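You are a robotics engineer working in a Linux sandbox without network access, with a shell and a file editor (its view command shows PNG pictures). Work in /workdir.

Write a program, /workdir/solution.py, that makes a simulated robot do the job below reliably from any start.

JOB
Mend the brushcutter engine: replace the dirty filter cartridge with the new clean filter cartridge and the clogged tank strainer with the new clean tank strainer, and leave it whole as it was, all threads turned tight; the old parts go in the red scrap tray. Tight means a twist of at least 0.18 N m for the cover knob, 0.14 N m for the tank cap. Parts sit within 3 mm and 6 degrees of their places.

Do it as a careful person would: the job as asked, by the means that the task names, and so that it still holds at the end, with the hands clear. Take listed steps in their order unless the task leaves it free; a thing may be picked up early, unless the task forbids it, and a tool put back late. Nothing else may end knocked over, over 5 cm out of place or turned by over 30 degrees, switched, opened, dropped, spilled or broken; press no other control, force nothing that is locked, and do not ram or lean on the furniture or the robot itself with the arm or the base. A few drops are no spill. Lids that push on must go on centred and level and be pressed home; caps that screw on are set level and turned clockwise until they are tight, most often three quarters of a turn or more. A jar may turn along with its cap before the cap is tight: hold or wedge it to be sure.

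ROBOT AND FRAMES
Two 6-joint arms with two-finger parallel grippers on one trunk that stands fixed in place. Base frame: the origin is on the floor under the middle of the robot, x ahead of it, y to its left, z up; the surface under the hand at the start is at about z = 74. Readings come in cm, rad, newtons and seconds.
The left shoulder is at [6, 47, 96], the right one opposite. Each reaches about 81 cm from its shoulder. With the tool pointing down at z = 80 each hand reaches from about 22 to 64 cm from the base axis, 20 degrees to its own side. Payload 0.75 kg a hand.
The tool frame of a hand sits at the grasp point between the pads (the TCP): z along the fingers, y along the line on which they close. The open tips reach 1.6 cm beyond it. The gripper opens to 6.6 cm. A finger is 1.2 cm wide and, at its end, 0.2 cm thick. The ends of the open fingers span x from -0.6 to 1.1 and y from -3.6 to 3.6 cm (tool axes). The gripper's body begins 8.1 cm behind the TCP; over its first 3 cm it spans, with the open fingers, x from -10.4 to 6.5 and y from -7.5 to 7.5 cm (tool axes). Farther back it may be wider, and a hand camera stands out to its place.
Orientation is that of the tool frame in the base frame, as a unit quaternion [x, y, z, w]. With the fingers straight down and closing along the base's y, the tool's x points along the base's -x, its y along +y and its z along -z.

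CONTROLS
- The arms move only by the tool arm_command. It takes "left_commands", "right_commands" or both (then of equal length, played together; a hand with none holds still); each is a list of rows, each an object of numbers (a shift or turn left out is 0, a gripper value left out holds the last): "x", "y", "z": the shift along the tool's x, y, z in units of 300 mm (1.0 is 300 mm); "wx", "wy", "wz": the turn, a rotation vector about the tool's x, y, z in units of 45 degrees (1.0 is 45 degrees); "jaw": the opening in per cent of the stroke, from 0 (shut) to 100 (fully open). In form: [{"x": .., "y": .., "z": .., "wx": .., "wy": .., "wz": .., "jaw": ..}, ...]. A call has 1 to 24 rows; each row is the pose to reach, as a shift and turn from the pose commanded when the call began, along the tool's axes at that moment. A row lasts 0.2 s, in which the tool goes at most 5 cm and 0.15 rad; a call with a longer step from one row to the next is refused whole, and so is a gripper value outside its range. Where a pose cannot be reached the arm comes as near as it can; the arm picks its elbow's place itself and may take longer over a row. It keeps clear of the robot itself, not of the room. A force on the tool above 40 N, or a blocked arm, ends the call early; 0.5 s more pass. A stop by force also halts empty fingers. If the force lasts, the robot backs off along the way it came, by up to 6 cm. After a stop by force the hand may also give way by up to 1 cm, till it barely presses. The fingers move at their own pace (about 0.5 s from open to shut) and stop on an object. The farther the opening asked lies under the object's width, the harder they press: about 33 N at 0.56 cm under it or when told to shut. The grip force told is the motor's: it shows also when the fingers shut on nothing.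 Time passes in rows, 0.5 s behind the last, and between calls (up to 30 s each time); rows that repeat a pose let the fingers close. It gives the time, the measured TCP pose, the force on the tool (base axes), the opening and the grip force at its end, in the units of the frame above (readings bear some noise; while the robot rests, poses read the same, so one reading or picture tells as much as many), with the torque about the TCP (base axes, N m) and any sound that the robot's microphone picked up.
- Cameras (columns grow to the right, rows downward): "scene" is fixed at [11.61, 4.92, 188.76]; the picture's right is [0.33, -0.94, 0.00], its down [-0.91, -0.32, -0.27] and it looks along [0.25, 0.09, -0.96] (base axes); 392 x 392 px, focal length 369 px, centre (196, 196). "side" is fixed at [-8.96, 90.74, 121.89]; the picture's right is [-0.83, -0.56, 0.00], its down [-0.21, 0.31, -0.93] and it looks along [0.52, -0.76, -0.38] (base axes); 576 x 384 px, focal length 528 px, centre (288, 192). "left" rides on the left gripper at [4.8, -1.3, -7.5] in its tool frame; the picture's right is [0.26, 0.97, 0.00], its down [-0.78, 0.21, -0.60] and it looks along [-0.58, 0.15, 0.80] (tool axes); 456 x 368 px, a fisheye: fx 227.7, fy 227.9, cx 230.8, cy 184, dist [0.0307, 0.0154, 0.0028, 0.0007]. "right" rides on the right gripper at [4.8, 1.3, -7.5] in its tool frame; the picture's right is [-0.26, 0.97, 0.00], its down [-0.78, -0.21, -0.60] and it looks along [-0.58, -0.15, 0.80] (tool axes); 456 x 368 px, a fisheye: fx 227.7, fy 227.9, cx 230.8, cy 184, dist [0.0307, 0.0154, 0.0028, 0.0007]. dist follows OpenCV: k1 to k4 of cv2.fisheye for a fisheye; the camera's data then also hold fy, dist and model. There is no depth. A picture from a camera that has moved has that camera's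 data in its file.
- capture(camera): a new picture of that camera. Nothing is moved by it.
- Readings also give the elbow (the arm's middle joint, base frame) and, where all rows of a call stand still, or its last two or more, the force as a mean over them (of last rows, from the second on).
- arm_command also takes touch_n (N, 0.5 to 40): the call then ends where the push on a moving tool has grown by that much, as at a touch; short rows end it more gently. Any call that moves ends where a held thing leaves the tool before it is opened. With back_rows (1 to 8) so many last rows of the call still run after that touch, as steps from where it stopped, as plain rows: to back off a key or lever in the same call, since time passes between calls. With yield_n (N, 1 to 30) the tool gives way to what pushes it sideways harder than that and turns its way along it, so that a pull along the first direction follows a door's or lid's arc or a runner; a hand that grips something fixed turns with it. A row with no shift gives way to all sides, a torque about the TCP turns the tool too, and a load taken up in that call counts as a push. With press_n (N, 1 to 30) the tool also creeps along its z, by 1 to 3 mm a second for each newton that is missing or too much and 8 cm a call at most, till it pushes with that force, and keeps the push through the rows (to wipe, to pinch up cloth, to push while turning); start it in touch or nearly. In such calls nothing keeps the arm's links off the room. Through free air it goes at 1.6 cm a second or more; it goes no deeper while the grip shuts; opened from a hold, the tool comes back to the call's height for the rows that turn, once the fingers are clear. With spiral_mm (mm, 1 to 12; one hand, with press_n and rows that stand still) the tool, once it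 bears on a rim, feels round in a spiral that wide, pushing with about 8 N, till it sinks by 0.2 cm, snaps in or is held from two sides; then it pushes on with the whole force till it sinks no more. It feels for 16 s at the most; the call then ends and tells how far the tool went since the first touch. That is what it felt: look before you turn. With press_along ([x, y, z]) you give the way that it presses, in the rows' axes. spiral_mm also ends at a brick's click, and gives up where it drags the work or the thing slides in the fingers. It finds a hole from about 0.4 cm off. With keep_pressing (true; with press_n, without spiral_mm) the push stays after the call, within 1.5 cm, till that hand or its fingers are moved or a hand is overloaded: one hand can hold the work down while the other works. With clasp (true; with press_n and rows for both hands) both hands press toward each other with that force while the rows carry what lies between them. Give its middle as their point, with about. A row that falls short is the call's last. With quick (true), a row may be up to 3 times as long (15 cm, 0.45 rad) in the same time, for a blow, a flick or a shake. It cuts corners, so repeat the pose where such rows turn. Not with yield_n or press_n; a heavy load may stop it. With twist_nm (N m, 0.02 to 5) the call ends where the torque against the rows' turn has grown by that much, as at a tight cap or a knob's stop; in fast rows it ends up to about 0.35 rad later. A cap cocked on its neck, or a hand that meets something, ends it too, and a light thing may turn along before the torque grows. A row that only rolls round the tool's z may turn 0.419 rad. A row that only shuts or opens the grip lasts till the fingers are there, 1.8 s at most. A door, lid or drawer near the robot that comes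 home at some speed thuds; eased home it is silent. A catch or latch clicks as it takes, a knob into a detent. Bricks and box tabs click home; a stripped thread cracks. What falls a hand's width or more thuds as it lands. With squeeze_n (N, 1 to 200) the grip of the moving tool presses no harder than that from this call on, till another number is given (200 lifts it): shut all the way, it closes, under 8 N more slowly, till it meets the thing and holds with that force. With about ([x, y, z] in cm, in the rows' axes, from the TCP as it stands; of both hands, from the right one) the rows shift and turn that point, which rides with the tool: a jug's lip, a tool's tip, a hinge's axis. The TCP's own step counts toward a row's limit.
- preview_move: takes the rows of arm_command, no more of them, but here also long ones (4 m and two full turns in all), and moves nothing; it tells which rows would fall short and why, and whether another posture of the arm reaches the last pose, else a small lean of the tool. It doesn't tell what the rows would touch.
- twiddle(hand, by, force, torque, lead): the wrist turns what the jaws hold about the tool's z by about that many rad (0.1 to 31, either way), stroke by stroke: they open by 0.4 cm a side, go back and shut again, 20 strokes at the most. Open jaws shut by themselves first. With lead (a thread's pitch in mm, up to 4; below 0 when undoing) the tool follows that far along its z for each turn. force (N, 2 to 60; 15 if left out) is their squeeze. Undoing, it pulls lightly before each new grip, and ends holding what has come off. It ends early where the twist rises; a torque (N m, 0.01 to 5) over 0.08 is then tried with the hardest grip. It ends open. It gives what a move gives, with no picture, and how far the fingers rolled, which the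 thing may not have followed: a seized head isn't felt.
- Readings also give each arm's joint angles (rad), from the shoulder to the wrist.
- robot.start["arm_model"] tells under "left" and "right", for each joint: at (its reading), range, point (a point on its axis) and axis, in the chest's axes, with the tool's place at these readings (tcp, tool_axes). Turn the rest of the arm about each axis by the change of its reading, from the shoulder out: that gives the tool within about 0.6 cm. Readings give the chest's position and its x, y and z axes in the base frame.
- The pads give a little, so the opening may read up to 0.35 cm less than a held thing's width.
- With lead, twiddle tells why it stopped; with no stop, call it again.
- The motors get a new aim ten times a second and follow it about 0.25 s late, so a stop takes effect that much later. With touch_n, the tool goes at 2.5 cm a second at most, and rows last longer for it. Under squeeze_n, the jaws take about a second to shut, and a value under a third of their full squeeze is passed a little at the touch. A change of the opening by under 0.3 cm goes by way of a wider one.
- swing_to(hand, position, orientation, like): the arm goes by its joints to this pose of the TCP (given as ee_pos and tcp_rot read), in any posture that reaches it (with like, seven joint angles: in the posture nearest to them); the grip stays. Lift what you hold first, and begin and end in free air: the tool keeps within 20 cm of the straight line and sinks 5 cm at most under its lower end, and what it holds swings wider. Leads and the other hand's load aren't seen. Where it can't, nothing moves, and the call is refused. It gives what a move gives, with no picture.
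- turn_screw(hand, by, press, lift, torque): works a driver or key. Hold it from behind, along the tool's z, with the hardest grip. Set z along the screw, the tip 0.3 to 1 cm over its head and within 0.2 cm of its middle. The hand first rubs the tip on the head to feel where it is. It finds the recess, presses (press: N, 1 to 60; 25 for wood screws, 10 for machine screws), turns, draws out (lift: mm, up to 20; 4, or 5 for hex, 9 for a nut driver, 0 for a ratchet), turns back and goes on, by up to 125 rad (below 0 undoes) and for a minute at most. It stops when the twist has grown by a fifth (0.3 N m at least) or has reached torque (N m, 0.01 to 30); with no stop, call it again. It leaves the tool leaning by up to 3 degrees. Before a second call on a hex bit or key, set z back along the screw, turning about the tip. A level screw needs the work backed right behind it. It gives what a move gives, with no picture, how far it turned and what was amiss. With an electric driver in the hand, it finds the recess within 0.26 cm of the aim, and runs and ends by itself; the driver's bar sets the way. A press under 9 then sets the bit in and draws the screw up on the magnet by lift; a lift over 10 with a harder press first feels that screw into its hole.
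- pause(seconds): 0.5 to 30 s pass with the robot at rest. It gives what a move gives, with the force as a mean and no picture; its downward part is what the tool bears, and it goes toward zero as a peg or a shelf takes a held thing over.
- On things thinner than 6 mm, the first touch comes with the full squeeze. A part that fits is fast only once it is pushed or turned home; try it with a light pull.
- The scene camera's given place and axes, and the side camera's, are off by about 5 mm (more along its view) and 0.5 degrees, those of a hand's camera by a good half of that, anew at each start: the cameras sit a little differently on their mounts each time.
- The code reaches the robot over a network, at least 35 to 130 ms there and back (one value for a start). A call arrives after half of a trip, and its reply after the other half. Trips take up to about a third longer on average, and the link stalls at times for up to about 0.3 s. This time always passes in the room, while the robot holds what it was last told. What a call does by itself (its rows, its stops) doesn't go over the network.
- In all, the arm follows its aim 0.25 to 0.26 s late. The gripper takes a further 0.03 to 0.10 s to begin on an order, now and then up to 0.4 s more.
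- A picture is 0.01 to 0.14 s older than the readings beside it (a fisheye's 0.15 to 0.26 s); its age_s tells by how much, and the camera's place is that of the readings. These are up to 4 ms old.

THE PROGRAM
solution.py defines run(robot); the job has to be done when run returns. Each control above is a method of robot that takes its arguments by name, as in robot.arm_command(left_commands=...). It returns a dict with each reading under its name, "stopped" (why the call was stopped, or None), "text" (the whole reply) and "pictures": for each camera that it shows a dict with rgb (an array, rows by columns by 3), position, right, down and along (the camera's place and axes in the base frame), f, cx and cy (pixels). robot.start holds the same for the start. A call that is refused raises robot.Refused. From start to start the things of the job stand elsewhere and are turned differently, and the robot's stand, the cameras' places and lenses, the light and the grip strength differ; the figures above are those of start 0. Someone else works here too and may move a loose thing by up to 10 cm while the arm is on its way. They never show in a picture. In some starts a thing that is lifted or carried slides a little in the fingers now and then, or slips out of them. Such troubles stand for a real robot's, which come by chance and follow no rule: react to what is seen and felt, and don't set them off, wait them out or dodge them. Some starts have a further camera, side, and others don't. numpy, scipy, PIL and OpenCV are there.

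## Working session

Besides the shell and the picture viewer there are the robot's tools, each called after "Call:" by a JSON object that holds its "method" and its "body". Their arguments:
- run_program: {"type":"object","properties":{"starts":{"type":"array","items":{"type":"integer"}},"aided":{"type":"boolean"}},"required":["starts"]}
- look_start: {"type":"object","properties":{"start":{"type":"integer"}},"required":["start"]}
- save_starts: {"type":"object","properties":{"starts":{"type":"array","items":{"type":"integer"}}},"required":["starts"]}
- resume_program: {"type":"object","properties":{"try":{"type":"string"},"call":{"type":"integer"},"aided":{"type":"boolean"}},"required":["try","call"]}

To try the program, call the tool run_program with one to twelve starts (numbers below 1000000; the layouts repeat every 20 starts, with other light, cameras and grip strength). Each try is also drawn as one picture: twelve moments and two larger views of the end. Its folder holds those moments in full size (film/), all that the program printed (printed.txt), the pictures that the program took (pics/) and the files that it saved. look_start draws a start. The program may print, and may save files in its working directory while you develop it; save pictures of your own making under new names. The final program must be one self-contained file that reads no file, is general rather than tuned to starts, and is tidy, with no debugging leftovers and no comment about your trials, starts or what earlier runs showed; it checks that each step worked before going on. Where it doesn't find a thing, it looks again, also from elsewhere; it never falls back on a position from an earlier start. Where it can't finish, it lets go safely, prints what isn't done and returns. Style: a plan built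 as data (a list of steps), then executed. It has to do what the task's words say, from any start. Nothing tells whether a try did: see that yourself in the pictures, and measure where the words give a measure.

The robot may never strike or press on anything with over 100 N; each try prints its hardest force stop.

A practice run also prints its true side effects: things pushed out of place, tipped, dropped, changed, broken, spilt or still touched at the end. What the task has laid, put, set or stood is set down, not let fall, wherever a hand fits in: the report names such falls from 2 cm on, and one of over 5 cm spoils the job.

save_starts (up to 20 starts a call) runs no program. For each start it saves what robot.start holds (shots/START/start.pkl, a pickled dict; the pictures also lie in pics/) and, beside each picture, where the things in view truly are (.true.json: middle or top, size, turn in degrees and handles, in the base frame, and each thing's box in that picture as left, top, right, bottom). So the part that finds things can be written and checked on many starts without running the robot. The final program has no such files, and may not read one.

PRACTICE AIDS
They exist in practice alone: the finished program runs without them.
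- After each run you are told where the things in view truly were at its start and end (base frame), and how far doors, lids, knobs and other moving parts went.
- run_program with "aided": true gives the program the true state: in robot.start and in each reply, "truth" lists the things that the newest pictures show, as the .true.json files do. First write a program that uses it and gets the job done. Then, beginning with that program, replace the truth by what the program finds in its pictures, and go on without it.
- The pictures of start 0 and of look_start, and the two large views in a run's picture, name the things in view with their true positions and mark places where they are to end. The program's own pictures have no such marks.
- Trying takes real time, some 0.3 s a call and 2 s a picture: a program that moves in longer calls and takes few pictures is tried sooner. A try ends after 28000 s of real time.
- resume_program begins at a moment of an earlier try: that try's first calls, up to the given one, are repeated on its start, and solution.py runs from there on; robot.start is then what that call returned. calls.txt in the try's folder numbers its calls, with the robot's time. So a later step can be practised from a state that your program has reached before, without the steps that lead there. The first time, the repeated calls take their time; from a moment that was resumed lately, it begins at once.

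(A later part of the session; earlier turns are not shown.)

```bash
cd /workdir && cat src/*.py > solution.py && wc solution.py && sed -n 1,520p solution.py
```

```text
 1512  8683 73715 solution.py
"""Service the brushcutter engine: renew its filter cartridge and its tank strainer.

The hand cameras first survey the bench, which calibrates both arms, finds the things and maps the free space.
Then the steps of PLAN are run; each is checked by sight and by force, and tried again if it did not work.
Lengths are in cm and angles in rad, in the base frame.
"""
from copy import copy
from dataclasses import dataclass, field, replace
from itertools import islice, pairwise, product
from types import SimpleNamespace

import cv2
import numpy as np
from scipy import ndimage
from scipy.sparse import coo_matrix
from scipy.sparse.csgraph import connected_components
from scipy.spatial.transform import Rotation

PLAN = [
    ("take off", "cover knob"),
    ("take off", "filter cover"),
    ("scrap", "dirty cartridge"),
    ("fit", "clean cartridge"),
    ("fit", "filter cover"),
    ("fit", "cover knob"),
    ("tighten", "cover knob"),
    ("take off", "tank cap"),
    ("scrap", "clogged strainer"),
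    ("fit", "clean strainer"),
    ("fit", "tank cap"),
    ("tighten", "tank cap"),
]
# The attempts at a step, by the swivel (degrees) that the hands favour: the later ones come at the work from other sides.
ATTEMPTS = (0, 0, 0, 50, -50, 100, -100, 0)

DEG, TURN = np.pi / 180, 2 * np.pi
ASKEW = 12 * DEG
UP = np.array([0.0, 0.0, 1.0])
BENCH = 74.0
ROBOT_FRONT, ROBOT_TOP = 18.2, 84.0  # the block that a hand has to leave free for the robot's own body
ON_ENGINE, ON_BENCH, IN_TRAY = "on the engine", "on the bench", "in the scrap tray"
IN_HAND, PERCHED, LOST = "in the hand", "perched on something", "lost"

# The arms: reach from shoulder to wrist, least bend of the wrist, and the joints' give (constant, and per N m of load).
REACH, EASY_REACH, WRIST_BEND = 58.3, 57.2, 0.25
LINK_WEIGHTS = np.array([7.8, 7.4, 9.8])
SAG = np.radians([[0, -0.05, -0.8, 0, 0, 0], [0, -0.13, 0.11, -0.5, -0.5, 0]])
FRICTION = np.radians([[0.1, 0.19, 0.0, 0.14, 0.15, 0.15], [0, 0.07, 0.11, 0.4, 0.4, 0]])
ERROR_SPREAD = np.r_[np.radians([0.6, 0.5, 0.5, 2.2, 2.2, 2.2] + [0.1] * 3), [0.02] * 3, np.radians([0.4] * 3), [0.25] * 3]

# The gripper, in its tool frame, and the forces (N) that it works with.
STROKE = 6.6
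FINGERS_DOWN = np.diag([-1.0, 1.0, -1.0])
PINCH = np.array([0.5, 0, 0.9])
FINGER_OUTLINE = np.array([(1.58, 4.21, -1.14), (1.02, 3.22, 1.45), (0.06, 3.19, 1.37), (-1.44, 3.58, -3.09)])
FINGER_HULL = np.array([(1.1, 3.15, 1.55), (0, 3.1, 1.5), (1.1, 3.5, 1.55), (2.4, 5.2, -4), (2.9, 3.6, -4.8), (2.9, 6, -5),
                        (-2.6, 3.8, -5.6), (-2.6, 3.8, -7), (2, 7, -7)])
SQUEEZE, FULL_SQUEEZE, TOUCH_PUSH, FAST_PULL = 25, 200, 4, 8

# How far off its grasp a hand looks at a part, by what steps it feels its way down, and how widely it rubs round a seat.
STAND_OFF, SINK, RUBS = 4.0, 0.35, (0.18, 0.22, 0.3, 0.2)


class Failed(Exception):
    """A step did not work."""


class Missed(Failed):
    """Only the aim was off; everything is still where it was seen."""


class Resisted(Failed):
    """A turn of the tool was ended by the torque against it."""


# ---------------------------------------------------------------- geometry

def turn(vector):
    return Rotation.from_rotvec(vector).as_matrix()


def turn_vector(matrix):
    return Rotation.from_matrix(matrix).as_rotvec()


def orthonormal(matrix):
    u, _, v = np.linalg.svd(np.array(matrix, float))
    return u @ v


def length(v):
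    return np.linalg.norm(v, axis=-1)


def unit(v):
    return v / length(v)[..., None]


def skew(v):
    return np.cross(np.eye(3), v[..., None, :])


def bearing(v):
    return np.arctan2(v[1], v[0])


def wrap(angle, period=2 * np.pi):
    return (angle + period / 2) % period - period / 2


def circle(radius, level=0.0, count=24):
    angles = np.linspace(0, 2 * np.pi, count, endpoint=False)
    return np.c_[radius * np.cos(angles), radius * np.sin(angles), np.full(count, level)]


def lattice(*ranges, step):
    """Points at most a step apart that fill a box, given by its ranges in x, y and z."""
    axes = [np.linspace(low, high, int(np.ceil((high - low) / step)) + 1) for low, high in ranges]
    return np.stack(np.meshgrid(*axes, indexing="ij"), -1).reshape(-1, 3)


class Pose:
    """A place p and axes R (columns) in an outer frame."""

    def __init__(self, p=(0, 0, 0), R=np.eye(3)):
        self.p, self.R = np.array(p, float), np.array(R, float)

    def __mul__(self, other):
        return Pose(self.p + self.R @ other.p, self.R @ other.R)

    def inverse(self):
        return Pose(-self.p @ self.R, self.R.T)

    def outer(self, points):
        return np.asarray(points, float) @ self.R.T + self.p

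    def inner(self, points):
        return (np.asarray(points, float) - self.p) @ self.R

    def shifted(self, by):
        return Pose(self.p + by, self.R)

    def raised(self, by):
        return self.shifted(by * UP)

    def turned(self, vector, about):
        R = turn(vector)
        return Pose(about + R @ (self.p - about), R @ self.R)

    def toward(self, other, share):
        return Pose(self.p + share * (other.p - self.p), turn(share * turn_vector(other.R @ self.R.T)) @ self.R)

    def error_to(self, other):
        return np.r_[other.p - self.p, turn_vector(other.R @ self.R.T)]

    @property
    def tilt(self):
        return np.arccos(np.clip(self.R[2, 2], -1, 1))

    @property
    def tipping(self):
        """The shortest turn that lays the vertical along its z axis."""
        return np.cross(UP, self.R[:, 2]) / np.sinc(self.tilt / np.pi)


class Picture:
    """An image with its lens and the pose of its camera."""

    def __init__(self, data, arm=None):
        self.rgb = np.ascontiguousarray(data["rgb"], np.uint8)
        self.colour = self.rgb.astype(np.float32)
        self.focal = np.array([data["f"], data.get("fy", data["f"])], float)
        self.middle = np.array([data["cx"], data["cy"]], float) - 0.5
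        self.fisheye = np.r_[np.array(data["dist"])[::-1], 1.0] if data.get("model") == "fisheye" else None
        self.told = Pose(data["position"], orthonormal([data["right"], data["down"], data["along"]]).T)
        self.pose, self.arm = self.told, arm
        self.clear = np.zeros(self.rgb.shape[:2], np.float32)
        self.clear[2:-2, 2:-2] = 1
        if arm:
            self.joints, self.opening = arm.joints, arm.opening
            self.place()

    def place(self):
        """Set the camera where the arm's calibration puts it, and mask the fingers."""
        self.tool = self.arm.pose_at(self.joints)
        self.pose = self.tool * self.arm.mount
        rows, columns = np.indices(self.clear.shape)
        self.clear[2:-2, 2:-2] = (np.hypot(columns - self.middle[0], rows - self.middle[1]) < 1.08 * self.focal[0])[2:-2, 2:-2]
        finger = FINGER_HULL - (0, (STROKE - self.opening) / 2, 0)
        for sign in (-1, 1):
            self.hide(self.tool.outer(finger * (1, sign, 1)))

    def hide(self, points):
        """Mask what lies behind the hull of the points."""
        cv2.fillConvexPoly(self.clear, cv2.convexHull(self.pixels(points).round().astype(np.int32)), 0)

    def lens(self, points):
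        """Pixels of points given in the camera's frame."""
        if self.fisheye is None:
            return points[..., :2] / np.maximum(points[..., 2:], 1e-3) * self.focal + self.middle
        off_axis = length(points[..., :2]) + 1e-12
        angle = np.arctan2(off_axis, points[..., 2])
        stretch = angle * np.polyval(self.fisheye, angle ** 2) / off_axis
        return points[..., :2] * stretch[..., None] * self.focal + self.middle

    def pixels(self, points):
        return self.lens(self.pose.inner(points))

    def sample(self, image, pixels):
        grid = np.clip(pixels, -9, 9999).astype(np.float32)
        if grid.ndim == 2:
            return self.sample(image, grid[None])[0]
        return cv2.remap(image, grid[..., 0], grid[..., 1], cv2.INTER_LINEAR)

    def colours(self, points):
        """The colours at the points, and which of the points are in view."""
        pixels = self.pixels(points)
        return self.sample(self.colour, pixels), self.sample(self.clear, pixels) > 0.99


# ---------------------------------------------------------------- arms

class Chain:
    """The nominal kinematics of an arm's six moving joints."""

    MOVING = [0, 1, 3, 4, 5, 6]

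    def __init__(self, model, chest):
        self.at = np.array(model["at"])[self.MOVING]
        self.range = np.array(model["range"])[self.MOVING]
        self.points = chest.outer(model["point"])[self.MOVING]
        self.axes = unit(np.array(model["axis"])[self.MOVING] @ chest.R.T)
        self.tool = chest * Pose(model["tcp"], orthonormal(model["tool_axes"]).T)

    def frames(self, joints):
        """The tool's pose, and a point on and the direction of each joint's axis."""
        moved, points, axes = Pose(), [], []
        for point, axis, R in zip(self.points, self.axes, turn(self.axes * (joints - self.at)[:, None])):
            points.append(moved.outer(point))
            axes.append(moved.R @ axis)
            moved = moved * Pose(point - R @ point, R)
        return moved * self.tool, np.array(points), np.array(axes)

    def pose(self, joints):
        return self.frames(joints)[0]

    def jacobian(self, joints):
        pose, points, axes = self.frames(joints)
        return pose, np.vstack([np.cross(axes, pose.p - points).T, axes.T])

    def solve(self, goal, joints):
        joints = np.array(joints, float)
        for _ in range(40):
            pose, J = self.jacobian(joints)
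            error = pose.error_to(goal)
            if abs(error).max() < 1e-5:
                break
            step = np.linalg.solve(J.T @ J + 1e-5 * np.eye(6), J.T @ error)
            joints += step / max(1.0, abs(step).max() / 0.3)
        return joints

    def slack(self, joints):
        """How far a command must lead each joint: for its sag, and either way for its friction."""
        pose, points, axes = self.frames(joints)
        centres = np.array([points[1:3].mean(0), (points[2] + points[4]) / 2, points[4] + 9 * pose.R[:, 2]])
        moments = np.cross(centres[None] - points[:, None], -np.outer(LINK_WEIGHTS, UP) / 100)
        load = np.array([moments[j, first:].sum(0) @ axes[j] for j, first in enumerate((0, 0, 1, 2, 2, 2))])
        return SAG[0] + SAG[1] * load, FRICTION[0] + FRICTION[1] * abs(load)


class Arm:
    """One arm: its calibration, its readings and moves that allow for sag and friction."""

    def __init__(self, robot, side):
        self.robot, self.side, start = robot, side, robot.start
        self.chain = Chain(start["arm_model"][side], Pose(start["chest position"], orthonormal(start["chest axes"]).T))
        self.shoulder = self.chain.points[1]
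        self.hand_length = length(self.chain.tool.p - self.chain.points[4])
        self.told_mount = self.chain.tool.inverse() * Picture(start["pictures"][side]).told
        self.seen_mount = self.told_mount
        self.calibrate(np.zeros(len(ERROR_SPREAD)))
        self.read(start)
        self.play = np.zeros(6)
        self.command, self.meant = self.command_for(self.joints), self.joints

    def calibrate(self, errors):
        """Errors: six joint offsets, the camera's turn and shift, the arm base's turn and shift."""
        self.errors = errors
        self.mount = Pose(errors[9:12], turn(errors[6:9])) * self.seen_mount
        self.base = Pose().turned(errors[12:15], self.shoulder).shifted(errors[15:18])

    def camera_jacobian(self, joints):
        """The camera's turn and shift for a change in each of the errors."""
        tool, points, axes = self.chain.frames(joints + self.errors[:6])
        eye, none, one = tool.outer(self.mount.p), np.zeros((3, 3)), np.eye(3)
        return np.block([[axes.T, tool.R, none, one, none],
                         [np.cross(axes, eye - points).T, skew(tool.p - eye) @ tool.R, tool.R, skew(self.shoulder - eye), one]])

    def pose_at(self, joints):
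        return self.base * self.chain.pose(joints + self.errors[:6])

    @property
    def pose(self):
        return self.pose_at(self.joints)

    def joints_for(self, pose, near):
        return self.chain.solve(self.base.inverse() * pose, near + self.errors[:6]) - self.errors[:6]

    def stretch(self, pose):
        """The distance from the shoulder to the wrist."""
        return length(pose.p - self.hand_length * pose.R[:, 2] - self.base.outer(self.shoulder))

    def aimed(self, point, lean=0.0, swivel=0.0):
        """Tool axes that point down, lean away from the shoulder and are then swivelled about the vertical."""
        return turn((bearing(point - self.shoulder) + swivel) * UP) @ turn([0, -lean, 0]) @ FINGERS_DOWN

    def swivel(self, pose):
        return wrap(bearing(pose.R[:, 1]) - np.pi / 2 - bearing(pose.p - self.shoulder))

    def in_reach(self, pose):
        """The pose, leant away from the shoulder as far as it takes to be reached with ease."""
        across = unit(np.cross(pose.p - self.shoulder, UP))
        leant = [pose.turned(angle * DEG * across, pose.p) for angle in range(0, 50, 2)]
        return next((pose for pose in leant if self.stretch(pose) < EASY_REACH), leant[-1])

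    def reaches(self, *path):
        """Whether the arm takes the poses with its wrist bent, well inside its reach and its joints' ranges."""
        if max(map(self.stretch, path)) > REACH:
            return False
        hand = self.chain.axes[0, 2]
        joints = np.array([hand * bearing(path[0].p - self.shoulder), 0.5, 1.4, 0, 1.2, -hand * self.swivel(path[0])])
        for pose in path:
            joints = self.joints_for(pose, joints)
            if joints[4] < WRIST_BEND or ((self.chain.range - joints[:, None]) * (-1, 1)).min() < 0.08:
                return False
        return True

    def stand_off(self, grasp):
        """The pose from which the hand looks at a part: as straight over its grasp as the arm reaches."""
        poses = [grasp.shifted(STAND_OFF * unit(share * UP - (1 - share) * grasp.R[:, 2])) for share in (1, 0.7, 0.35, 0)]
        return next(filter(self.reaches, poses), poses[-1])

    def read(self, reply):
        def value(name):
            return np.array(reply[f"{self.side}_{name}"], float)

        joints = value("joint angles")[Chain.MOVING]
        pose, J = self.chain.jacobian(joints)
        self.joints = joints + J[:3].T @ np.linalg.solve(J[:3] @ J[:3].T + 100 * np.eye(3), value("ee_pos") - pose.p)
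        self.opening, self.force, self.torque = float(value("grip_width")), value("contact_force"), value("torque")

    def steady(self):
        """Wait till the arm has stopped creeping."""
        for _ in range(4):
            before = self.pose.p
            self.read(self.robot.pause(seconds=0.6))
            if length(self.pose.p - before) < 0.025:
                return

    def look(self):
        self.steady()
        return Picture(self.robot.capture(camera=self.side)["pictures"][self.side], self)

    def command_for(self, joints):
        sag, friction = self.chain.slack(joints)
        return self.chain.pose(joints + sag + friction * self.play)

    def send(self, commands, jaw=None, **options):
        """Play commanded poses as one call."""
        rows = []
        for command in commands:
            step = self.command.inverse() * command
            values = np.r_[step.p / 30, turn_vector(step.R) / (np.pi / 4)]
            rows.append(dict(zip(("x", "y", "z", "wx", "wy", "wz"), values.tolist())))
            if jaw is not None:
                rows[-1]["jaw"] = float(np.clip(100 * jaw / STROKE, 0, 100))
        reply = self.robot.arm_command(**{self.side + "_commands": rows}, **options)
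        self.read(reply)
        self.command = self.chain.pose(self.joints) if reply["stopped"] else commands[-1]
        if reply["stopped"]:
            raise (Resisted if "torque" in reply["stopped"] else Failed)(reply["stopped"])

    def follow(self, path, onward=False, rest=0, **options):
        """Lead the tool through poses, one to a row; onward: from where the last path was meant to end."""
        joints, last, commands = self.meant if onward else self.joints, self.command, []
        limit = np.array([4.8, 0.145]) * (3 if options.get("quick") else 1)
        for pose in path:
            before, joints = joints, self.joints_for(pose, joints)
            self.play = np.clip(self.play + (joints - before) / (0.08 * DEG), -1, 1)
            command = self.command_for(joints)
            parts = int(max(length(last.error_to(command).reshape(2, 3)) / limit)) + 1
            commands += [last.toward(command, (k + 1) / parts) for k in range(parts)]
            last = command
        self.meant = joints
        commands += [last] * rest
        for chunk in np.array_split(np.array(commands), -(-len(commands) // 24)):
            self.send(list(chunk), **options)

    def line(self, start, *goals, step=3.5, swing=0.12):
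        """Poses on the straight lines from the start through the goals."""
        path = []
        for start, goal in pairwise((start, *goals)):
            spin = UP * np.diff([bearing(pose.p - self.shoulder) + self.swivel(pose) for pose in (start, goal)])
            unspun = goal.turned(-spin, goal.p)
            shift, tip = length(start.error_to(unspun).reshape(2, 3))
            parts = int(max(shift / step, np.hypot(tip, spin[2]) / swing)) + 1
            for share in np.arange(1, parts + 1) / parts:
                pose = start.toward(unspun, share)
                path.append(pose.turned(share * spin, pose.p))
        return path

    def move(self, *goals, step=3.5, swing=0.12, rest=1):
        """Move through free air, and learn from the result where the command stands; a stretched arm is slow to arrive."""
        rest += int(2 * np.clip(self.stretch(goals[-1]) - 51, 0, 6))
        self.follow(self.line(self.pose, *goals, step=step, swing=swing), rest=rest, quick=swing > 0.14)
        expected = self.command_for(self.joints)
        self.command = Pose(self.command.toward(expected, 0.7).p, self.command.toward(expected, 0.3).R)

    def approach(self, goal, within):
        """Come down to the goal in stages, so that the joints' friction always acts the same way."""
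        for _ in range(3):
            for height in (1.2, 0.5, 0):
                self.move(goal.raised(height), step=1, rest=2)
            miss = length((goal.p - self.pose.p) * (1, 1, 0.5))
            if miss < within:
                return
        if miss > 0.6:
            raise Failed(f"the {self.side} hand doesn't get to its place")

    def guide(self, path, **options):
        """Follow a path that begins where the tool is, with the load that it bears now."""
        self.command = self.command_for(self.joints)
        self.follow(path, **options)

    def lift(self, by):
        """Pull straight up; tells whether the tool came freely."""
        self.guide(self.line(self.pose, self.pose.raised(by), step=0.5), rest=1)
        return self.force[2] > -FAST_PULL

    def lower(self, goal, rubs=()):
        """Go down till the tool bears on something; tells whether that is at the goal.

        Where it is held up above the goal, it rubs round in spirals of these radii to find the way in.
        """
        touch, rubs = np.clip(self.force[2], 1.5, 3.5) + TOUCH_PUSH, list(rubs)
        self.command, self.meant = self.command_for(self.joints), self.joints
        height = self.pose.p[2] - goal.p[2]
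        while height > -1.3:
            height -= SINK
            self.follow([goal.raised(height)], onward=True)
            if self.force[2] > touch:
                height = self.pose.p[2] - goal.p[2]
                if height < 0.45 - 0.06 * len(rubs) or not rubs:
                    return height < 0.45
                height, angles = height - SINK, np.linspace(0, 2 * TURN, 24)
                spiral = rubs.pop(0) * np.sin(angles / 4) * np.exp(1j * angles)
                self.follow([goal.shifted([at.real, at.imag, height]) for at in spiral], onward=True)
        return False

    def ease(self):
        """Take back the push, so that the tool stays where it is when the fingers open."""
        self.play = np.zeros(6)
        self.follow([self.pose])

    def jaws(self, opening, force=SQUEEZE):
        self.send([self.command], jaw=opening, squeeze_n=force)

    def twist_about(self, point):
        """The torque on the tool (N m) about the vertical through the point, anticlockwise."""
        return self.torque[2] + np.cross(self.pose.p - point, self.force)[2] / 100


# ---------------------------------------------------------------- self-calibration

def features(picture):
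    """SIFT features of the picture as a camera looking straight down would see it."""
    half, focal = 330, 200.0
    grid = np.indices((2 * half + 1,) * 2).transpose(1, 2, 0)
    pixels = picture.lens(np.dstack([(grid - half) / focal, -np.ones(grid.shape[:2])]) @ picture.pose.R)
    grey = cv2.cvtColor(picture.sample(picture.rgb, pixels), cv2.COLOR_RGB2GRAY)
    clear = picture.sample(cv2.erode(picture.clear, np.ones((15, 15))), pixels) > 0.99
    points, codes = cv2.SIFT_create(contrastThreshold=0.006).detectAndCompute(grey, clear.astype(np.uint8))
    keep = [k for k, point in enumerate(points) if point.size < 9]
    places = np.array([points[k].pt[::-1] for k in keep]).reshape(-1, 2) - 0.25
    flat = (places - half) / focal
    return SimpleNamespace(flat=flat, rays=unit(np.c_[flat, -np.ones(len(flat))]) @ picture.pose.R,
                           codes=codes[keep] if keep else [], angles=np.array([points[k].angle for k in keep]))


def matches(a, b):
    """Pairs of features that look alike and agree with one motion of the camera."""
    if min(len(a.codes), len(b.codes)) < 12:
        return []
    pairs = np.array([(m.queryIdx, m.trainIdx) for m, other in cv2.BFMatcher().knnMatch(a.codes, b.codes, 2)
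                      if m.distance < 0.75 * other.distance
                      and abs(wrap(a.angles[m.queryIdx] - b.angles[m.trainIdx], 360)) < 25])
    if len(pairs) < 12:
        return []
    _, good = cv2.findEssentialMat(a.flat[pairs[:, 0]], b.flat[pairs[:, 1]], np.eye(3), cv2.RANSAC, 0.999, 0.0035)
    return pairs[good.ravel() > 0] if good is not None and good.sum() >= 10 else []


def tracks(pictures):
    """Sightings of the same spots from several places: picture numbers, spot numbers and rays."""
    found = [features(picture) for picture in pictures]
    first = np.cumsum([0] + [len(f.flat) for f in found])
    links = np.array([(first[i] + m, first[j] + n) for i in range(len(found)) for j in range(i)
                      for m, n in matches(found[i], found[j])]).reshape(-1, 2)
    _, label = connected_components(coo_matrix((np.ones(len(links)), links.T), (first[-1],) * 2), directed=False)
    view = np.repeat(np.arange(len(found)), np.diff(first))
    eyes = np.array([picture.pose.p for picture in pictures])
    keep = np.zeros(len(label), bool)
    for spot in np.flatnonzero(np.bincount(label) >= 2):
        views = view[label == spot]
        keep[label == spot] = len(set(views)) == len(views) and np.ptp(eyes[views], axis=0).max() > 3
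    return view[keep], np.unique(label[keep], return_inverse=True)[1], np.vstack([f.rays for f in found])[keep]


def find_mount(arm, pictures):
    """Find where the camera sits on the hand from the open fingers, which stay sharp in the mean of its pictures."""
```

```bash
cd /workdir && sed -n 520,1020p solution.py
```

```text
    """Find where the camera sits on the hand from the open fingers, which stay sharp in the mean of its pictures."""
    edges = [pair for sign in (-1, 1) for pair in pairwise(FINGER_OUTLINE * (1, sign, 1))]
    shares = np.linspace(0.12, 0.88, 16)
    points, next_points = (np.vstack([a + np.outer(shares + on, b - a) for a, b in edges]) for on in (0, 0.01))
    fingers = SimpleNamespace(points=points, next_points=next_points, visible=lambda eye: True)
    mean = copy(pictures[0])
    mean.colour, mean.clear, mean.pose = np.mean([p.colour for p in pictures], 0), np.ones_like(mean.clear), arm.told_mount
    pose = fit(mean, fingers, Pose(), [1.0] * 3 + [0.8 * DEG] * 3, reaches=(16, 10, 6, 3, 1.5, 1))
    if pose.score < 0.7:
        raise Failed(f"the {arm.side} camera doesn't show its fingers")
    arm.seen_mount = pose.inverse() * arm.told_mount
    arm.calibrate(arm.errors)


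def calibrate(arms, pictures):
    """Find both arms' errors by bundle adjustment, with the bench top as the level.

    Returns the spots that were seen and the remaining doubt about the hands' tilt (rad).
    """
    view, spot, rays = tracks(pictures)
    if len(view) < 100:
        return np.zeros((0, 3)), np.inf
    size, count = len(ERROR_SPREAD), spot.max() + 1
    prior = np.tile(ERROR_SPREAD ** -2.0, len(arms))

    def summed(values):
        total = np.zeros((count,) + values.shape[1:])
        np.add.at(total, spot, values)
        return total

    spots = None
    for step in range(50):
        poses = [p.arm.pose_at(p.joints) * p.arm.mount for p in pictures]
        eyes = np.array([pose.p for pose in poses])[view]
        seen = np.einsum("nij,nj->ni", np.array([pose.R for pose in poses])[view], rays)
        if spots is None:
            spots = summed(eyes + seen * ((BENCH + 3 - eyes[:, 2]) / seen[:, 2])[:, None]) / np.bincount(spot)[:, None]
        twists = np.zeros((len(pictures), 6, len(prior)))
        for twist, picture in zip(twists, pictures):
            first = arms.index(picture.arm) * size
            twist[:, first:first + size] = picture.arm.camera_jacobian(picture.joints)
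        way = unit(spots[spot] - eyes)
        noise = max(0.4, 20 * 0.8 ** step) / pictures[0].focal[0]
        weight = 1 / np.hypot(noise, length(way - seen))[:, None, None]
        miss = (way - seen)[:, :, None] * weight
        by_spot = (np.eye(3) - way[:, :, None] * way[:, None]) / length(spots[spot] - eyes)[:, None, None] * weight
        by_error = np.concatenate([skew(seen) * weight, -by_spot], 2) @ twists[view]
        normal = summed(by_spot @ by_spot) + 0.01 * np.eye(3)
        pull, coupling = summed(by_spot @ miss), summed(by_spot @ by_error)
        doubt = np.sqrt(np.linalg.inv(normal)[:, 2, 2])
        if step >= 22:
            height = spots[:, 2] - BENCH
            free_height = height - np.linalg.solve(normal, pull)[:, 2, 0]
            band = np.hypot(max(0.1, 0.8 * 0.88 ** (step - 22)), doubt)
            on_bench = np.exp(-0.5 * (free_height / band) ** 2) * (doubt < 0.4) / band ** 2
            normal[:, 2, 2] += on_bench
            pull[:, 2, 0] += on_bench * height
        inverse = np.linalg.inv(normal)
        errors = np.concatenate([arm.errors for arm in arms])
        reduced = (np.einsum("nki,nkj->ij", by_error, by_error) + np.diag(prior)
                   - np.einsum("nki,nkj->ij", coupling, inverse @ coupling))
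        slope = (by_error * miss).sum((0, 1)) + prior * errors - (coupling * (inverse @ pull)).sum((0, 1))
        change = -np.linalg.solve(reduced, slope)
        spots -= np.clip((inverse @ (pull + coupling @ change[:, None]))[..., 0], -5, 5)
        for arm, own in zip(arms, (errors + change).reshape(-1, size)):
            arm.calibrate(own)
    for picture in pictures:
        picture.place()
    tilt = twists[:, :2] @ np.linalg.inv(reduced) @ twists[:, :2].transpose(0, 2, 1)
    sure = (summed(1.0 * (length(way - seen) < 2 * noise)) >= 3) & (doubt < 0.5)
    return spots[sure], np.sqrt(np.trace(tilt, axis1=1, axis2=2).max())


# ---------------------------------------------------------------- finding things by their edges

def hsv(colours):
    flat = np.float32(colours).reshape(-1, 1, 3) / 255
    return np.moveaxis(cv2.cvtColor(flat, cv2.COLOR_RGB2HSV).reshape(np.shape(colours)), -1, 0)


@dataclass
class Tint:
    """A range of colours: a hue and its tolerance in degrees, and limits of saturation and brightness."""

    hue: tuple = (0, 180)
    saturation: tuple = (0, 1)
    brightness: tuple = (0, 1)
    share: float = 0.4  # of a face that shows them, at the least

    def fits(self, colours):
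        hue, saturation, brightness = hsv(colours)
        return ((abs(wrap(hue - self.hue[0], 360)) <= self.hue[1]) & (saturation == np.clip(saturation, *self.saturation))
                & (brightness == np.clip(brightness, *self.brightness)))


class Shape:
    """The edges of a thing, with the origin in the middle of its top.

    rings: (radius, level) of the edges that show; face: a ring that shows the thing's colour;
    profile: the radius' factor by angle and level; yaws: the turns (degrees) that look different.
    """

    def __init__(self, rings, face, profile=lambda angle, level: 1, yaws=(0,)):
        self.rings, self.face, self.profile, self.yaws = np.array(rings, float), circle(*face), profile, yaws
        self.radius = self.rings[:, 0].max()
        ring, angle = np.array([(k, a) for k, (radius, _) in enumerate(rings)
                                for a in np.linspace(0, 2 * np.pi, int(12 + 24 * radius), endpoint=False)]).T
        radius, level = self.rings[ring.astype(int)].T
        self.points, self.next_points = self.outline(radius, level, angle), self.outline(radius, level, angle + 0.01)

    def outline(self, radius, level, angle):
        radius = radius * self.profile(angle, level)
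        return np.c_[radius * np.cos(angle), radius * np.sin(angle), level + 0 * angle]

    def visible(self, eye):
        """Which edge points the thing itself doesn't hide from an eye in its own frame."""
        seen = np.ones(len(self.points), bool)
        for radius, level in self.rings:
            share = (level - self.points[:, 2]) / (eye[2] - self.points[:, 2])
            x, y, _ = (self.points + share[:, None] * (eye - self.points)).T
            seen &= (share <= 0) | (np.hypot(x, y) > radius * self.profile(np.arctan2(y, x), level))
        return seen


def edge_profiles(picture, shape, pose, steps):
    """The shape's edge points in view, their normals in the picture, and the strength of the edges at steps along these."""
    pixels = picture.pixels(pose.outer(shape.points))
    along = unit(picture.pixels(pose.outer(shape.next_points)) - pixels)[:, None]
    across = along[..., ::-1] * (1, -1)
    lines = pixels[:, None] + steps[:, None] * across
    colours = np.array([[picture.sample(picture.colour, lines + side * across + k * along) for k in (-1, 0, 1)]
                        for side in (-0.7, 0.7)])
    contrast, slant = length((colours[1] - colours[0]).mean(0)), length((colours[:, 2] - colours[:, 0]).mean(0))
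    peaks = (contrast == cv2.dilate(contrast, np.ones((1, 5)))) & (contrast > 4 + 1.5 * slant)
    peaks[:, [0, -1]] = False
    overexposed = colours.mean((0, 1, -1)).min(1) > 235
    seen = shape.visible(pose.inner(picture.pose.p)) & (picture.sample(picture.clear, pixels) > 0.99) & ~overexposed
    return shape.points[seen], across[seen, 0], (peaks * np.sqrt(contrast))[seen]


def fit(picture, shape, guess, spread, reaches):
    """Fit the shape's edges to the picture; spread: the doubt about the guess in x, y, z and about x, y, z.

    The pose comes with a score, the share of the edges in view that are there.
    """
    def moved(change):
        return guess.turned(change[3:], guess.p).shifted(change[:3])

    def offsets(change):
        return (picture.pixels(moved(change).outer(points)) * across).sum(1)

    change, prior = np.zeros(6), np.array(spread, float) ** -2
    for reach in reaches:
        steps = np.arange(-2 * reach, 2 * reach + 0.01, 0.25)
        points, across, strength = edge_profiles(picture, shape, moved(change), steps)
        slopes = (np.array([offsets(change + step) for step in 1e-4 * np.eye(6)]) - offsets(change)).T / 1e-4
        apart = np.tile(steps, (len(points), 1))
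        for noise in np.geomspace(0.8, 0.4, 6) * reach:
            share = strength * np.exp(-0.5 * (apart / noise) ** 2)
            share /= share.sum(1, keepdims=True) + 2
            step = np.linalg.solve(slopes.T * share.sum(1) @ slopes + np.diag(prior),
                                   slopes.T @ (share * apart).sum(1) - prior * change)
            change, apart = change + step, apart - (slopes @ step)[:, None]
    pose = moved(change)
    pose.score = (strength * (abs(apart) < 0.6)).any(1).sum() / max(len(points), 0.35 * len(shape.points))
    return pose


def level_grid(centre, span, cell):
    steps = np.arange(-span, span + cell / 2, cell)
    return centre + np.stack(np.meshgrid(steps, steps, [0], indexing="ij"), -1)[:, :, 0]


def likely_poses(picture, shape, guess, span, cells, count):
    """Poses level with the guess and within span of it at which the picture's edges run like the shape's."""
    cell, eye, half = shape.radius / cells, picture.pose.p, 2 * cells
    centre = guess.outer(shape.rings[0, 1] * UP)
    grid = level_grid(centre, span + 1.5 * shape.radius, cell)
    colour, clear = picture.colours(grid)
    down, right = np.gradient(cv2.GaussianBlur(colour, (0, 0), 0.8), axis=(0, 1))
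    edges = ((down + 1j * right) ** 2).sum(2)
    edges *= clear / (abs(edges) + 20)
    poses = [guess * Pose(R=turn(yaw * DEG * UP)) for yaw in shape.yaws]
    scores = []
    for pose in poses:
        rays = pose.outer([shape.points, shape.next_points])[:, shape.visible(pose.inner(eye))] - eye
        first, second = (eye - centre + rays * (centre - eye)[2] / rays[..., 2:])[..., :2] / cell + half
        template = np.zeros((2 * half + 1,) * 2, complex)
        np.add.at(template, tuple(np.clip(first.round(), 0, 2 * half).astype(int).T), -(unit(second - first) @ (1, 1j)) ** 2)
        scores.append(sum(cv2.filter2D(part(edges), -1, part(template) / len(first), borderType=cv2.BORDER_CONSTANT)
                          for part in (np.real, np.imag)))
    score, best = np.max(scores, 0) * (length(grid - centre) <= span), np.argmax(scores, 0)
    peaks = np.argwhere((score == cv2.dilate(score, np.ones((5, 5)))) & (score > 0.1))
    return [poses[best[at]].shifted(grid[at] - centre) for at in sorted(map(tuple, peaks), key=lambda at: -score[at])[:count]]


# ---------------------------------------------------------------- the things and the bench

@dataclass
class Thread:
    pitch: float
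    length: float  # the angle from tight to free
    tight: float  # N m
    undone: float = 0.0


@dataclass(eq=False)
class Thing:
    """Something that the cameras can find; its pose is that of the middle of its top."""

    name: str
    place: str
    tint: Tint
    shape: Shape
    height: float
    seat: str = ""  # what it is stacked on in the engine
    level: float = 0.0  # how high its top is there over the bench
    rise: float = 0.0  # the lift that frees it from there
    mouth: float = 0.0  # the lift up to which it fits closely
    width: float = 0.0  # the fingers' opening when they hold it
    bite: float = 0.0  # how far down its side they reach
    thread: Thread = None
    pose: Pose = None

    def hull(self, pose):
        angles = np.linspace(0, TURN, 48, endpoint=False)
        return pose.outer(np.vstack([self.shape.outline(self.shape.radius, level, angles) for level in (0, -self.height)]))

    def fills(self, arm):
        """Whether the fingers stand as wide as they do with a full grip on it."""
        return abs(arm.opening - self.width) < 0.28

    def best_fit(self, picture, guesses, tilt=0.003):
        """The pose close to one of the guesses at which most of the thing's edges show, or None if too few do."""
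        poses = [fit(picture, self.shape, close, (1, 1, 0.3, tilt, tilt, 0.2), reaches)
                 for guess in guesses for close in likely_poses(picture, self.shape, guess, 0.8, 24, 2)
                 for reaches in ((4, 2.5, 1.5, 1), (2, 1.5, 1))]
        return max((pose for pose in poses if pose.score > 0.4), key=lambda pose: pose.score, default=None)

    def seen_near(self, picture, guess):
        pose = self.best_fit(picture, [guess] + likely_poses(picture, self.shape, guess, 2.5, 12, 2))
        return pose if pose and abs(pose.p[2] - guess.p[2]) < 1.2 else None

    def seen_askew(self, picture):
        """The thing's pose if it has tipped about where it was, or None."""
        guesses = [Pose(self.pose.p, turn(tipping)) for tipping in lattice((-0.6, 0.6), (-0.6, 0.6), (0, 0), step=0.3)]
        rough = [pose for guess in guesses for pose in likely_poses(picture, self.shape, guess, 3.5, 12, 1)]
        pose = self.best_fit(picture, rough, tilt=0.1)
        return pose if pose and pose.score > 0.6 and pose.tilt > ASKEW else None

    def search(self, pictures, level, taken=()):
        """The pose at about this level at which most pictures show the thing's colour and edges, or None.

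        taken: the poses of other things that look like it.
        """
        def likely(pose):
            colours, seen = picture.colours(pose.outer(self.shape.face))
            return (seen.any() and self.tint.fits(colours[seen]).mean() > self.tint.share
                    and all(length(pose.p - other.p) > self.shape.radius for other in taken))

        poses, near = [], 0.6 + 0.1 * self.shape.radius
        for picture in pictures:
            rough = likely_poses(picture, self.shape, Pose([*picture.tool.p[:2], BENCH + level]), 28, 12, 30)
            pose = self.best_fit(picture, islice(filter(likely, rough), 3))
            poses += [pose] if pose and likely(pose) and abs(pose.p[2] - BENCH - level) < near else []
        groups = [[other for other in poses if length(other.p - pose.p) < near] for pose in poses]
        group = max(groups, key=lambda group: sum(pose.score for pose in group), default=[])
        if len(group) < 2:
            return None
        best = max(group, key=lambda pose: pose.score)
        best.p, best.score = np.median([pose.p for pose in group], 0), sum(pose.score for pose in group)
        return best

    def grasp(self, arm, top, lean, swivel, perched=False):
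        """The tool's pose with its pads on the thing's sides, when that has its top at this point: upright, or as it is perched."""
        R = arm.aimed(top, lean, swivel)
        pose = Pose(top + (0.7 * np.cos(lean) + 0.6 * abs(np.sin(lean)) - self.bite) * UP - R @ PINCH, R)
        return pose.turned(self.pose.tipping, top) if perched else pose


def all_things():
    red, grey, white = Tint((5, 12), (0.25, 1)), Tint(saturation=(0, 0.28)), Tint(saturation=(0, 0.21), brightness=(0.52, 1))
    cartridge = dict(shape=Shape([(2.7, 0), (0.97, 0), (2.7, -3.4)], (1.85, 0)), height=3.4,
                     seat="air box", level=13.5, rise=6.9, mouth=0.9, width=5.25, bite=1.9)
    strainer = dict(shape=Shape([(1.72, 0), (1.32, 0), (1.72, -1.3), (1.1, -4.2)], (1.53, 0)), height=4.2,
                    seat="tank neck", level=11.0, rise=3.0, mouth=3.0, width=3.36, bite=0.9)
    star = Shape([(1.46, 0), (0.29, 0), (1.63, -1.4)], (0.85, 0),
                 lambda angle, level: 1 + 0.1 * np.cos(6 * angle) * (level == 0), range(-30, 30, 10))
    dome = Shape([(3.22, -1.65), (3.62, -2.05), (1.7, -0.03), (1.8, -1.55), (3.63, -6.05)], (2.7, -1.6))
    oblong = Shape([(7.85, 0), (7.85, -3)], (5, -2.6),
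                   lambda angle, level: 1 / np.maximum(abs(np.cos(angle)), abs(np.sin(angle)) * 8 / 9), range(-90, 90, 6))
    return [
        Thing("cover knob", ON_ENGINE, grey, star, 1.8, "air box",
              level=17.4, rise=1.4, mouth=1.4, width=3.15, bite=1.3, thread=Thread(0.1, 6 * TURN, 0.18)),
        Thing("filter cover", ON_ENGINE, red, dome, 6.1, "air box", level=15.6, rise=7.5, mouth=3.4, width=3.42, bite=1.2),
        Thing("dirty cartridge", ON_ENGINE, Tint((20, 25), (0.08, 0.5), (0, 0.85)), **cartridge),
        Thing("clean cartridge", ON_BENCH, Tint((32, 17), (0.2, 1), (0.75, 1)), **cartridge),
        Thing("air box", ON_ENGINE, grey, Shape([(2.98, -0.15), (3.9, -0.9), (0.82, 0.9)], (2, 0)), 4, "air box", level=10.1),
        Thing("tank cap", ON_ENGINE, grey, Shape([(2.61, -0.25), (2.4, 0), (2.61, -2.9)], (1.5, 0)), 3.0, "tank neck",
              level=11.6, rise=2.4, mouth=2.4, width=5.02, bite=1.8, thread=Thread(0.4, 2 * TURN, 0.14)),
        Thing("clogged strainer", ON_ENGINE, Tint((31, 22), (0.08, 0.7)), **strainer),
        Thing("clean strainer", ON_BENCH, white, **strainer),
        Thing("tank neck", ON_ENGINE, white, Shape([(1.3, 0)], (1.65, 0)), 1.7, "tank neck", level=9.7),
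        Thing("scrap tray", ON_BENCH, replace(red, share=0.65), oblong, 3.0),
    ]


class Scene:
    """Where the things are, where the bench is bare, and how high everything stands."""

    CELL = 0.5
    GRID = level_grid(np.array([45, 5, BENCH]), 60, CELL)
    # The engine in its own frame: the two seats, and blocks as (x range, y range, height).
    SEATS = {"air box": np.array([10, 0, 0]), "tank neck": np.array([-10.45, -1.55, 0])}
    BLOCKS = [((-15.5, 15.5), (-8.5, 8.5), 0.8), ((-14.8, -6), (-6.5, 6), 8), ((-3.5, 3.5), (-3.5, 3.5), 15.4),
              ((-1, 3.3), (-1, 3.3), 18.3), ((-3.5, 3), (4, 7.5), 14), ((-5, 7), (-9, -4), 11), ((3.5, 10), (-4, 4), 9.5)]
    STUD_HEIGHT, ENGINE_HEIGHT, TRAY_FLOOR = 17.0, 18.3, 0.4

    def __init__(self):
        self.things = {thing.name: thing for thing in all_things()}
        self.tray = self.things["scrap tray"]
        self.known, self.sought, self.favoured_swivel = False, None, 0.0
        self.clutter, self.shunned = [], []
        self.wood, self.bare = {}, None

    def at(self, *places):
        return [thing for thing in self.things.values() if thing.place in places]

    def loose(self):
        return [self.tray] + [thing for thing in self.at(ON_BENCH, IN_TRAY, PERCHED) if thing is not self.tray]

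    def stack(self, seat):
        """The seat and what is on it, from the bottom up."""
        return sorted((thing for thing in self.at(ON_ENGINE) if thing.seat == seat), key=lambda thing: thing.level)

    def seated(self, part):
        """Where the part's top is when it sits in the engine."""
        return np.r_[self.stack(part.seat)[-1].pose.p[:2], BENCH + part.level]

    @property
    def engine(self):
        (a, b), (own_a, own_b) = (self.things[name].pose.p for name in self.SEATS), self.SEATS.values()
        R = turn((bearing(a - b) - bearing(own_a - own_b)) * UP)
        return Pose([*((a + b - R @ (own_a + own_b)) / 2)[:2], BENCH], R)

    def in_tray(self, point):
        return all(abs(self.tray.pose.inner(point)) < (7.5, 7.5, 4))

    def note(self, thing, pose):
        """Record where a thing was seen; what lies under it or in it is where that puts it."""
        for other in self.things.values():
            if thing is self.tray and other.place == IN_TRAY:
                other.pose = other.pose.shifted(pose.p - thing.pose.p)
            elif thing.place == other.place == ON_ENGINE and thing.seat == other.seat:
                other.pose = Pose([*pose.p[:2], BENCH + other.level])
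        thing.pose = pose
        if thing.width and thing in self.loose() and self.tray.pose:
            perched = pose.tilt > ASKEW or pose.p[2] > BENCH + thing.height + 1.5
            thing.place = PERCHED if perched else IN_TRAY if self.in_tray(pose.p) else ON_BENCH

    def update(self, pictures):
        """Map the bench and find everything that lies open to view."""
        self.map_bench(pictures)
        for thing in [self.stack(seat)[-1] for seat in self.SEATS] + self.loose():
            pose = self.search(thing, pictures, thing.level if thing.place == ON_ENGINE else None)
            if pose:
                self.note(thing, pose)
            elif thing is self.sought and thing.width:
                thing.place = LOST
        missing = [thing.name for thing in self.things.values() if thing.pose is None]
        if missing:
            raise Failed("not found: " + ", ".join(missing))
        self.known, self.sought = True, None
        for part in self.at(LOST):
            self.trace(part, pictures)

    def search(self, thing, pictures, level=None):
        """Find a thing with its top at a level over the bench, or else standing loose."""
        twins = [other.pose for other in self.loose() if other.shape is thing.shape and other is not thing]
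        return thing.search(pictures, level or thing.height + self.TRAY_FLOOR / 2, twins)

    def trace(self, part, pictures):
        """Find a part that is lost: on the bench, on its seat, or perched on something else."""
        on_seat = part.level + part.mouth * np.array([0, 0.5, 1])
        for level in (None, *on_seat, *np.arange(part.height + 1.6, self.ENGINE_HEIGHT, 1.4)):
            pose = self.search(part, pictures, level)
            over_seat = pose and length((pose.p - self.seated(part))[:2]) < 1.5
            if pose and (level in on_seat if over_seat else level is None or pose.score > 2):
                part.place = ON_ENGINE if over_seat else ON_BENCH
                self.note(part, pose)
                return
        self.sought = part

    def map_bench(self, pictures):
        """The bench is bare where most pictures show the colour that prevails at its level for their camera."""
        votes = 0
        for arm in {picture.arm for picture in pictures}:
            own = [picture for picture in pictures if picture.arm is arm]
            colours, seen = map(np.array, zip(*(picture.colours(self.GRID) for picture in own)))
            seen &= [length(self.GRID - picture.pose.p) < 2.2 * (picture.pose.p[2] - BENCH) for picture in own]
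            hue, saturation, brightness = hsv(colours[seen])
            coloured = saturation > 0.25
            usual = coloured & (abs(wrap(hue - np.bincount(hue[coloured].astype(int)).argmax(), 360)) < 6)
            hue, saturation, brightness = (np.median(values[usual]) for values in (hue, saturation, brightness))
            self.wood[arm] = Tint((hue, 12), (saturation - 0.14, saturation + 0.17), (0.5 * brightness, 1))
            votes += (seen * np.where(self.wood[arm].fits(colours), 1, -1)).sum(0)
        self.bare = votes > 0

    def note_clutter(self, spots):
        """Keep the clusters of surveyed spots that stand high and are no part of the engine."""
        spots = spots[(spots[:, 2] > BENCH + 5.5) & (abs(self.engine.inner(spots)[:, :2]) > (17, 11)).any(1)]
        self.clutter = spots[(length(spots[:, None] - spots) < 6).sum(1) > 2]

    def cells(self, points):
        return np.clip(np.round((points - self.GRID[0, 0])[..., :2] / self.CELL), 0, len(self.GRID) - 1).astype(np.int32)

    def heights(self, margin, without=()):
        """A map of how high things stand, widened by a margin; a wide margin also shuns the clutter."""
        if not self.known:
            return np.full(self.GRID.shape[:2], BENCH + self.ENGINE_HEIGHT + margin)
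        solids = [self.engine.outer(lattice(x, y, (top, top), step=40)) for x, y, top in self.BLOCKS]
        solids += [t.hull(t.pose) for t in self.things.values() if t.place not in (IN_HAND, LOST) and t not in without]
        if self.things["air box"] not in without:
            solids.append(circle(0.4, BENCH + self.STUD_HEIGHT) + self.things["air box"].pose.p * (1, 1, 0))
        if margin > 1:
            solids += [spot + circle(0.5, 10) for spot in self.clutter]
        ground = np.full(self.GRID.shape[:2], BENCH - margin, np.float32)
        for solid in sorted(solids, key=lambda solid: solid[:, 2].max()):
            cv2.fillConvexPoly(ground, cv2.convexHull(self.cells(solid)[:, ::-1].copy()), float(solid[:, 2].max()))
        size = 2 * round(margin / self.CELL) + 1
        return cv2.dilate(ground, cv2.getStructuringElement(cv2.MORPH_ELLIPSE, (size, size))) + 0.8 * margin

    def skyline(self):
        """What a travelling hand stays over: the things that are known, and any small ones that lie about."""
        return np.maximum(self.heights(2), BENCH + 4)

    def above(self, ground, points):
        return (points[:, 2] > ground[tuple(self.cells(points).T)]).all()

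    def free_spots(self, part):
        """Bare points of the bench with room for the part, and how much room there is to spare."""
        free = self.bare & (self.heights(0.5, [part]) < BENCH) & (self.GRID[..., 0] > ROBOT_FRONT + 5)
        for point in self.shunned:
            free &= length((self.GRID - point)[..., :2]) > 1
        room = (ndimage.distance_transform_edt(free) * self.CELL - part.shape.radius)[::4, ::4]
        return self.GRID[::4, ::4][room > 1.5], room[room > 1.5]


# ---------------------------------------------------------------- choosing arms, grips and places

def hand_points():
    """Points on the open fingers, their rail, the two cameras' housings and the wrist, in the tool's frame."""
    sections = [((0, 1.1), (3.2, 3.6), 1.6), ((-0.7, 1.6), (3.2, 4.3), -1),
                ((-1.8, 2.4), (3.3, 5.2), -3.5), ((-2.6, 2.9), (3.3, 7), -5.5)]
    boxes = [((-3.7, 3.7), (-7.7, 7.7), (-11.1, -7.5)), ((4, 7), (-3.2, 3.2), (-10, -6.8)),
             ((-12, -4), (-3.2, 3.2), (-14, -9.3)), ((-4.5, 4.5), (-4.5, 4.5), (-23, -13))]
    finger = np.vstack([lattice(x, y, (z, z), step=1) for x, y, z in sections])
    return np.vstack([finger, finger * (1, -1, 1)] + [lattice(*box, step=2) for box in boxes])


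HAND = hand_points()


@dataclass
class Grip:
    """How a hand stands on a part; on a thread it can swing so far to either side of its swivel."""

    arm: Arm
    lean: float
    swivel: float
    swing: float
    cost: float


@dataclass(eq=False)
class Site:
    """A place at which a part is taken or put, by the point where its top is."""

    scene: Scene
    part: Thing
    place: str
    top: np.ndarray
    cost: float = 0.0
    grips: dict = field(default_factory=dict)

    def __post_init__(self):
        near = {ON_ENGINE: self.scene.stack(self.part.seat), IN_TRAY: [self.scene.tray]}.get(self.place, [])
        self.tight, self.wide = (self.scene.heights(margin, near + [self.part]) for margin in (0.5, 2))
        self.rise = self.part.rise if self.place == ON_ENGINE else 0
        self.thread = self.part.thread if self.place == ON_ENGINE else None

    def grip(self, arm, lean):
        """The best grip here with this arm and lean, or None."""
        if (arm, lean) not in self.grips:
            self.grips[arm, lean] = (self.turning_grip if self.thread else self.plain_grip)(arm, lean)
        return self.grips[arm, lean]

    def stances(self, arm, lean):
        """Swivels at which the hand has room, each with its cost and the poses that the arm has to reach."""
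        for swivel in np.arange(-140, 141, 10) * DEG:
            pose = self.part.grasp(arm, self.top, lean, swivel, self.place == PERCHED)
```

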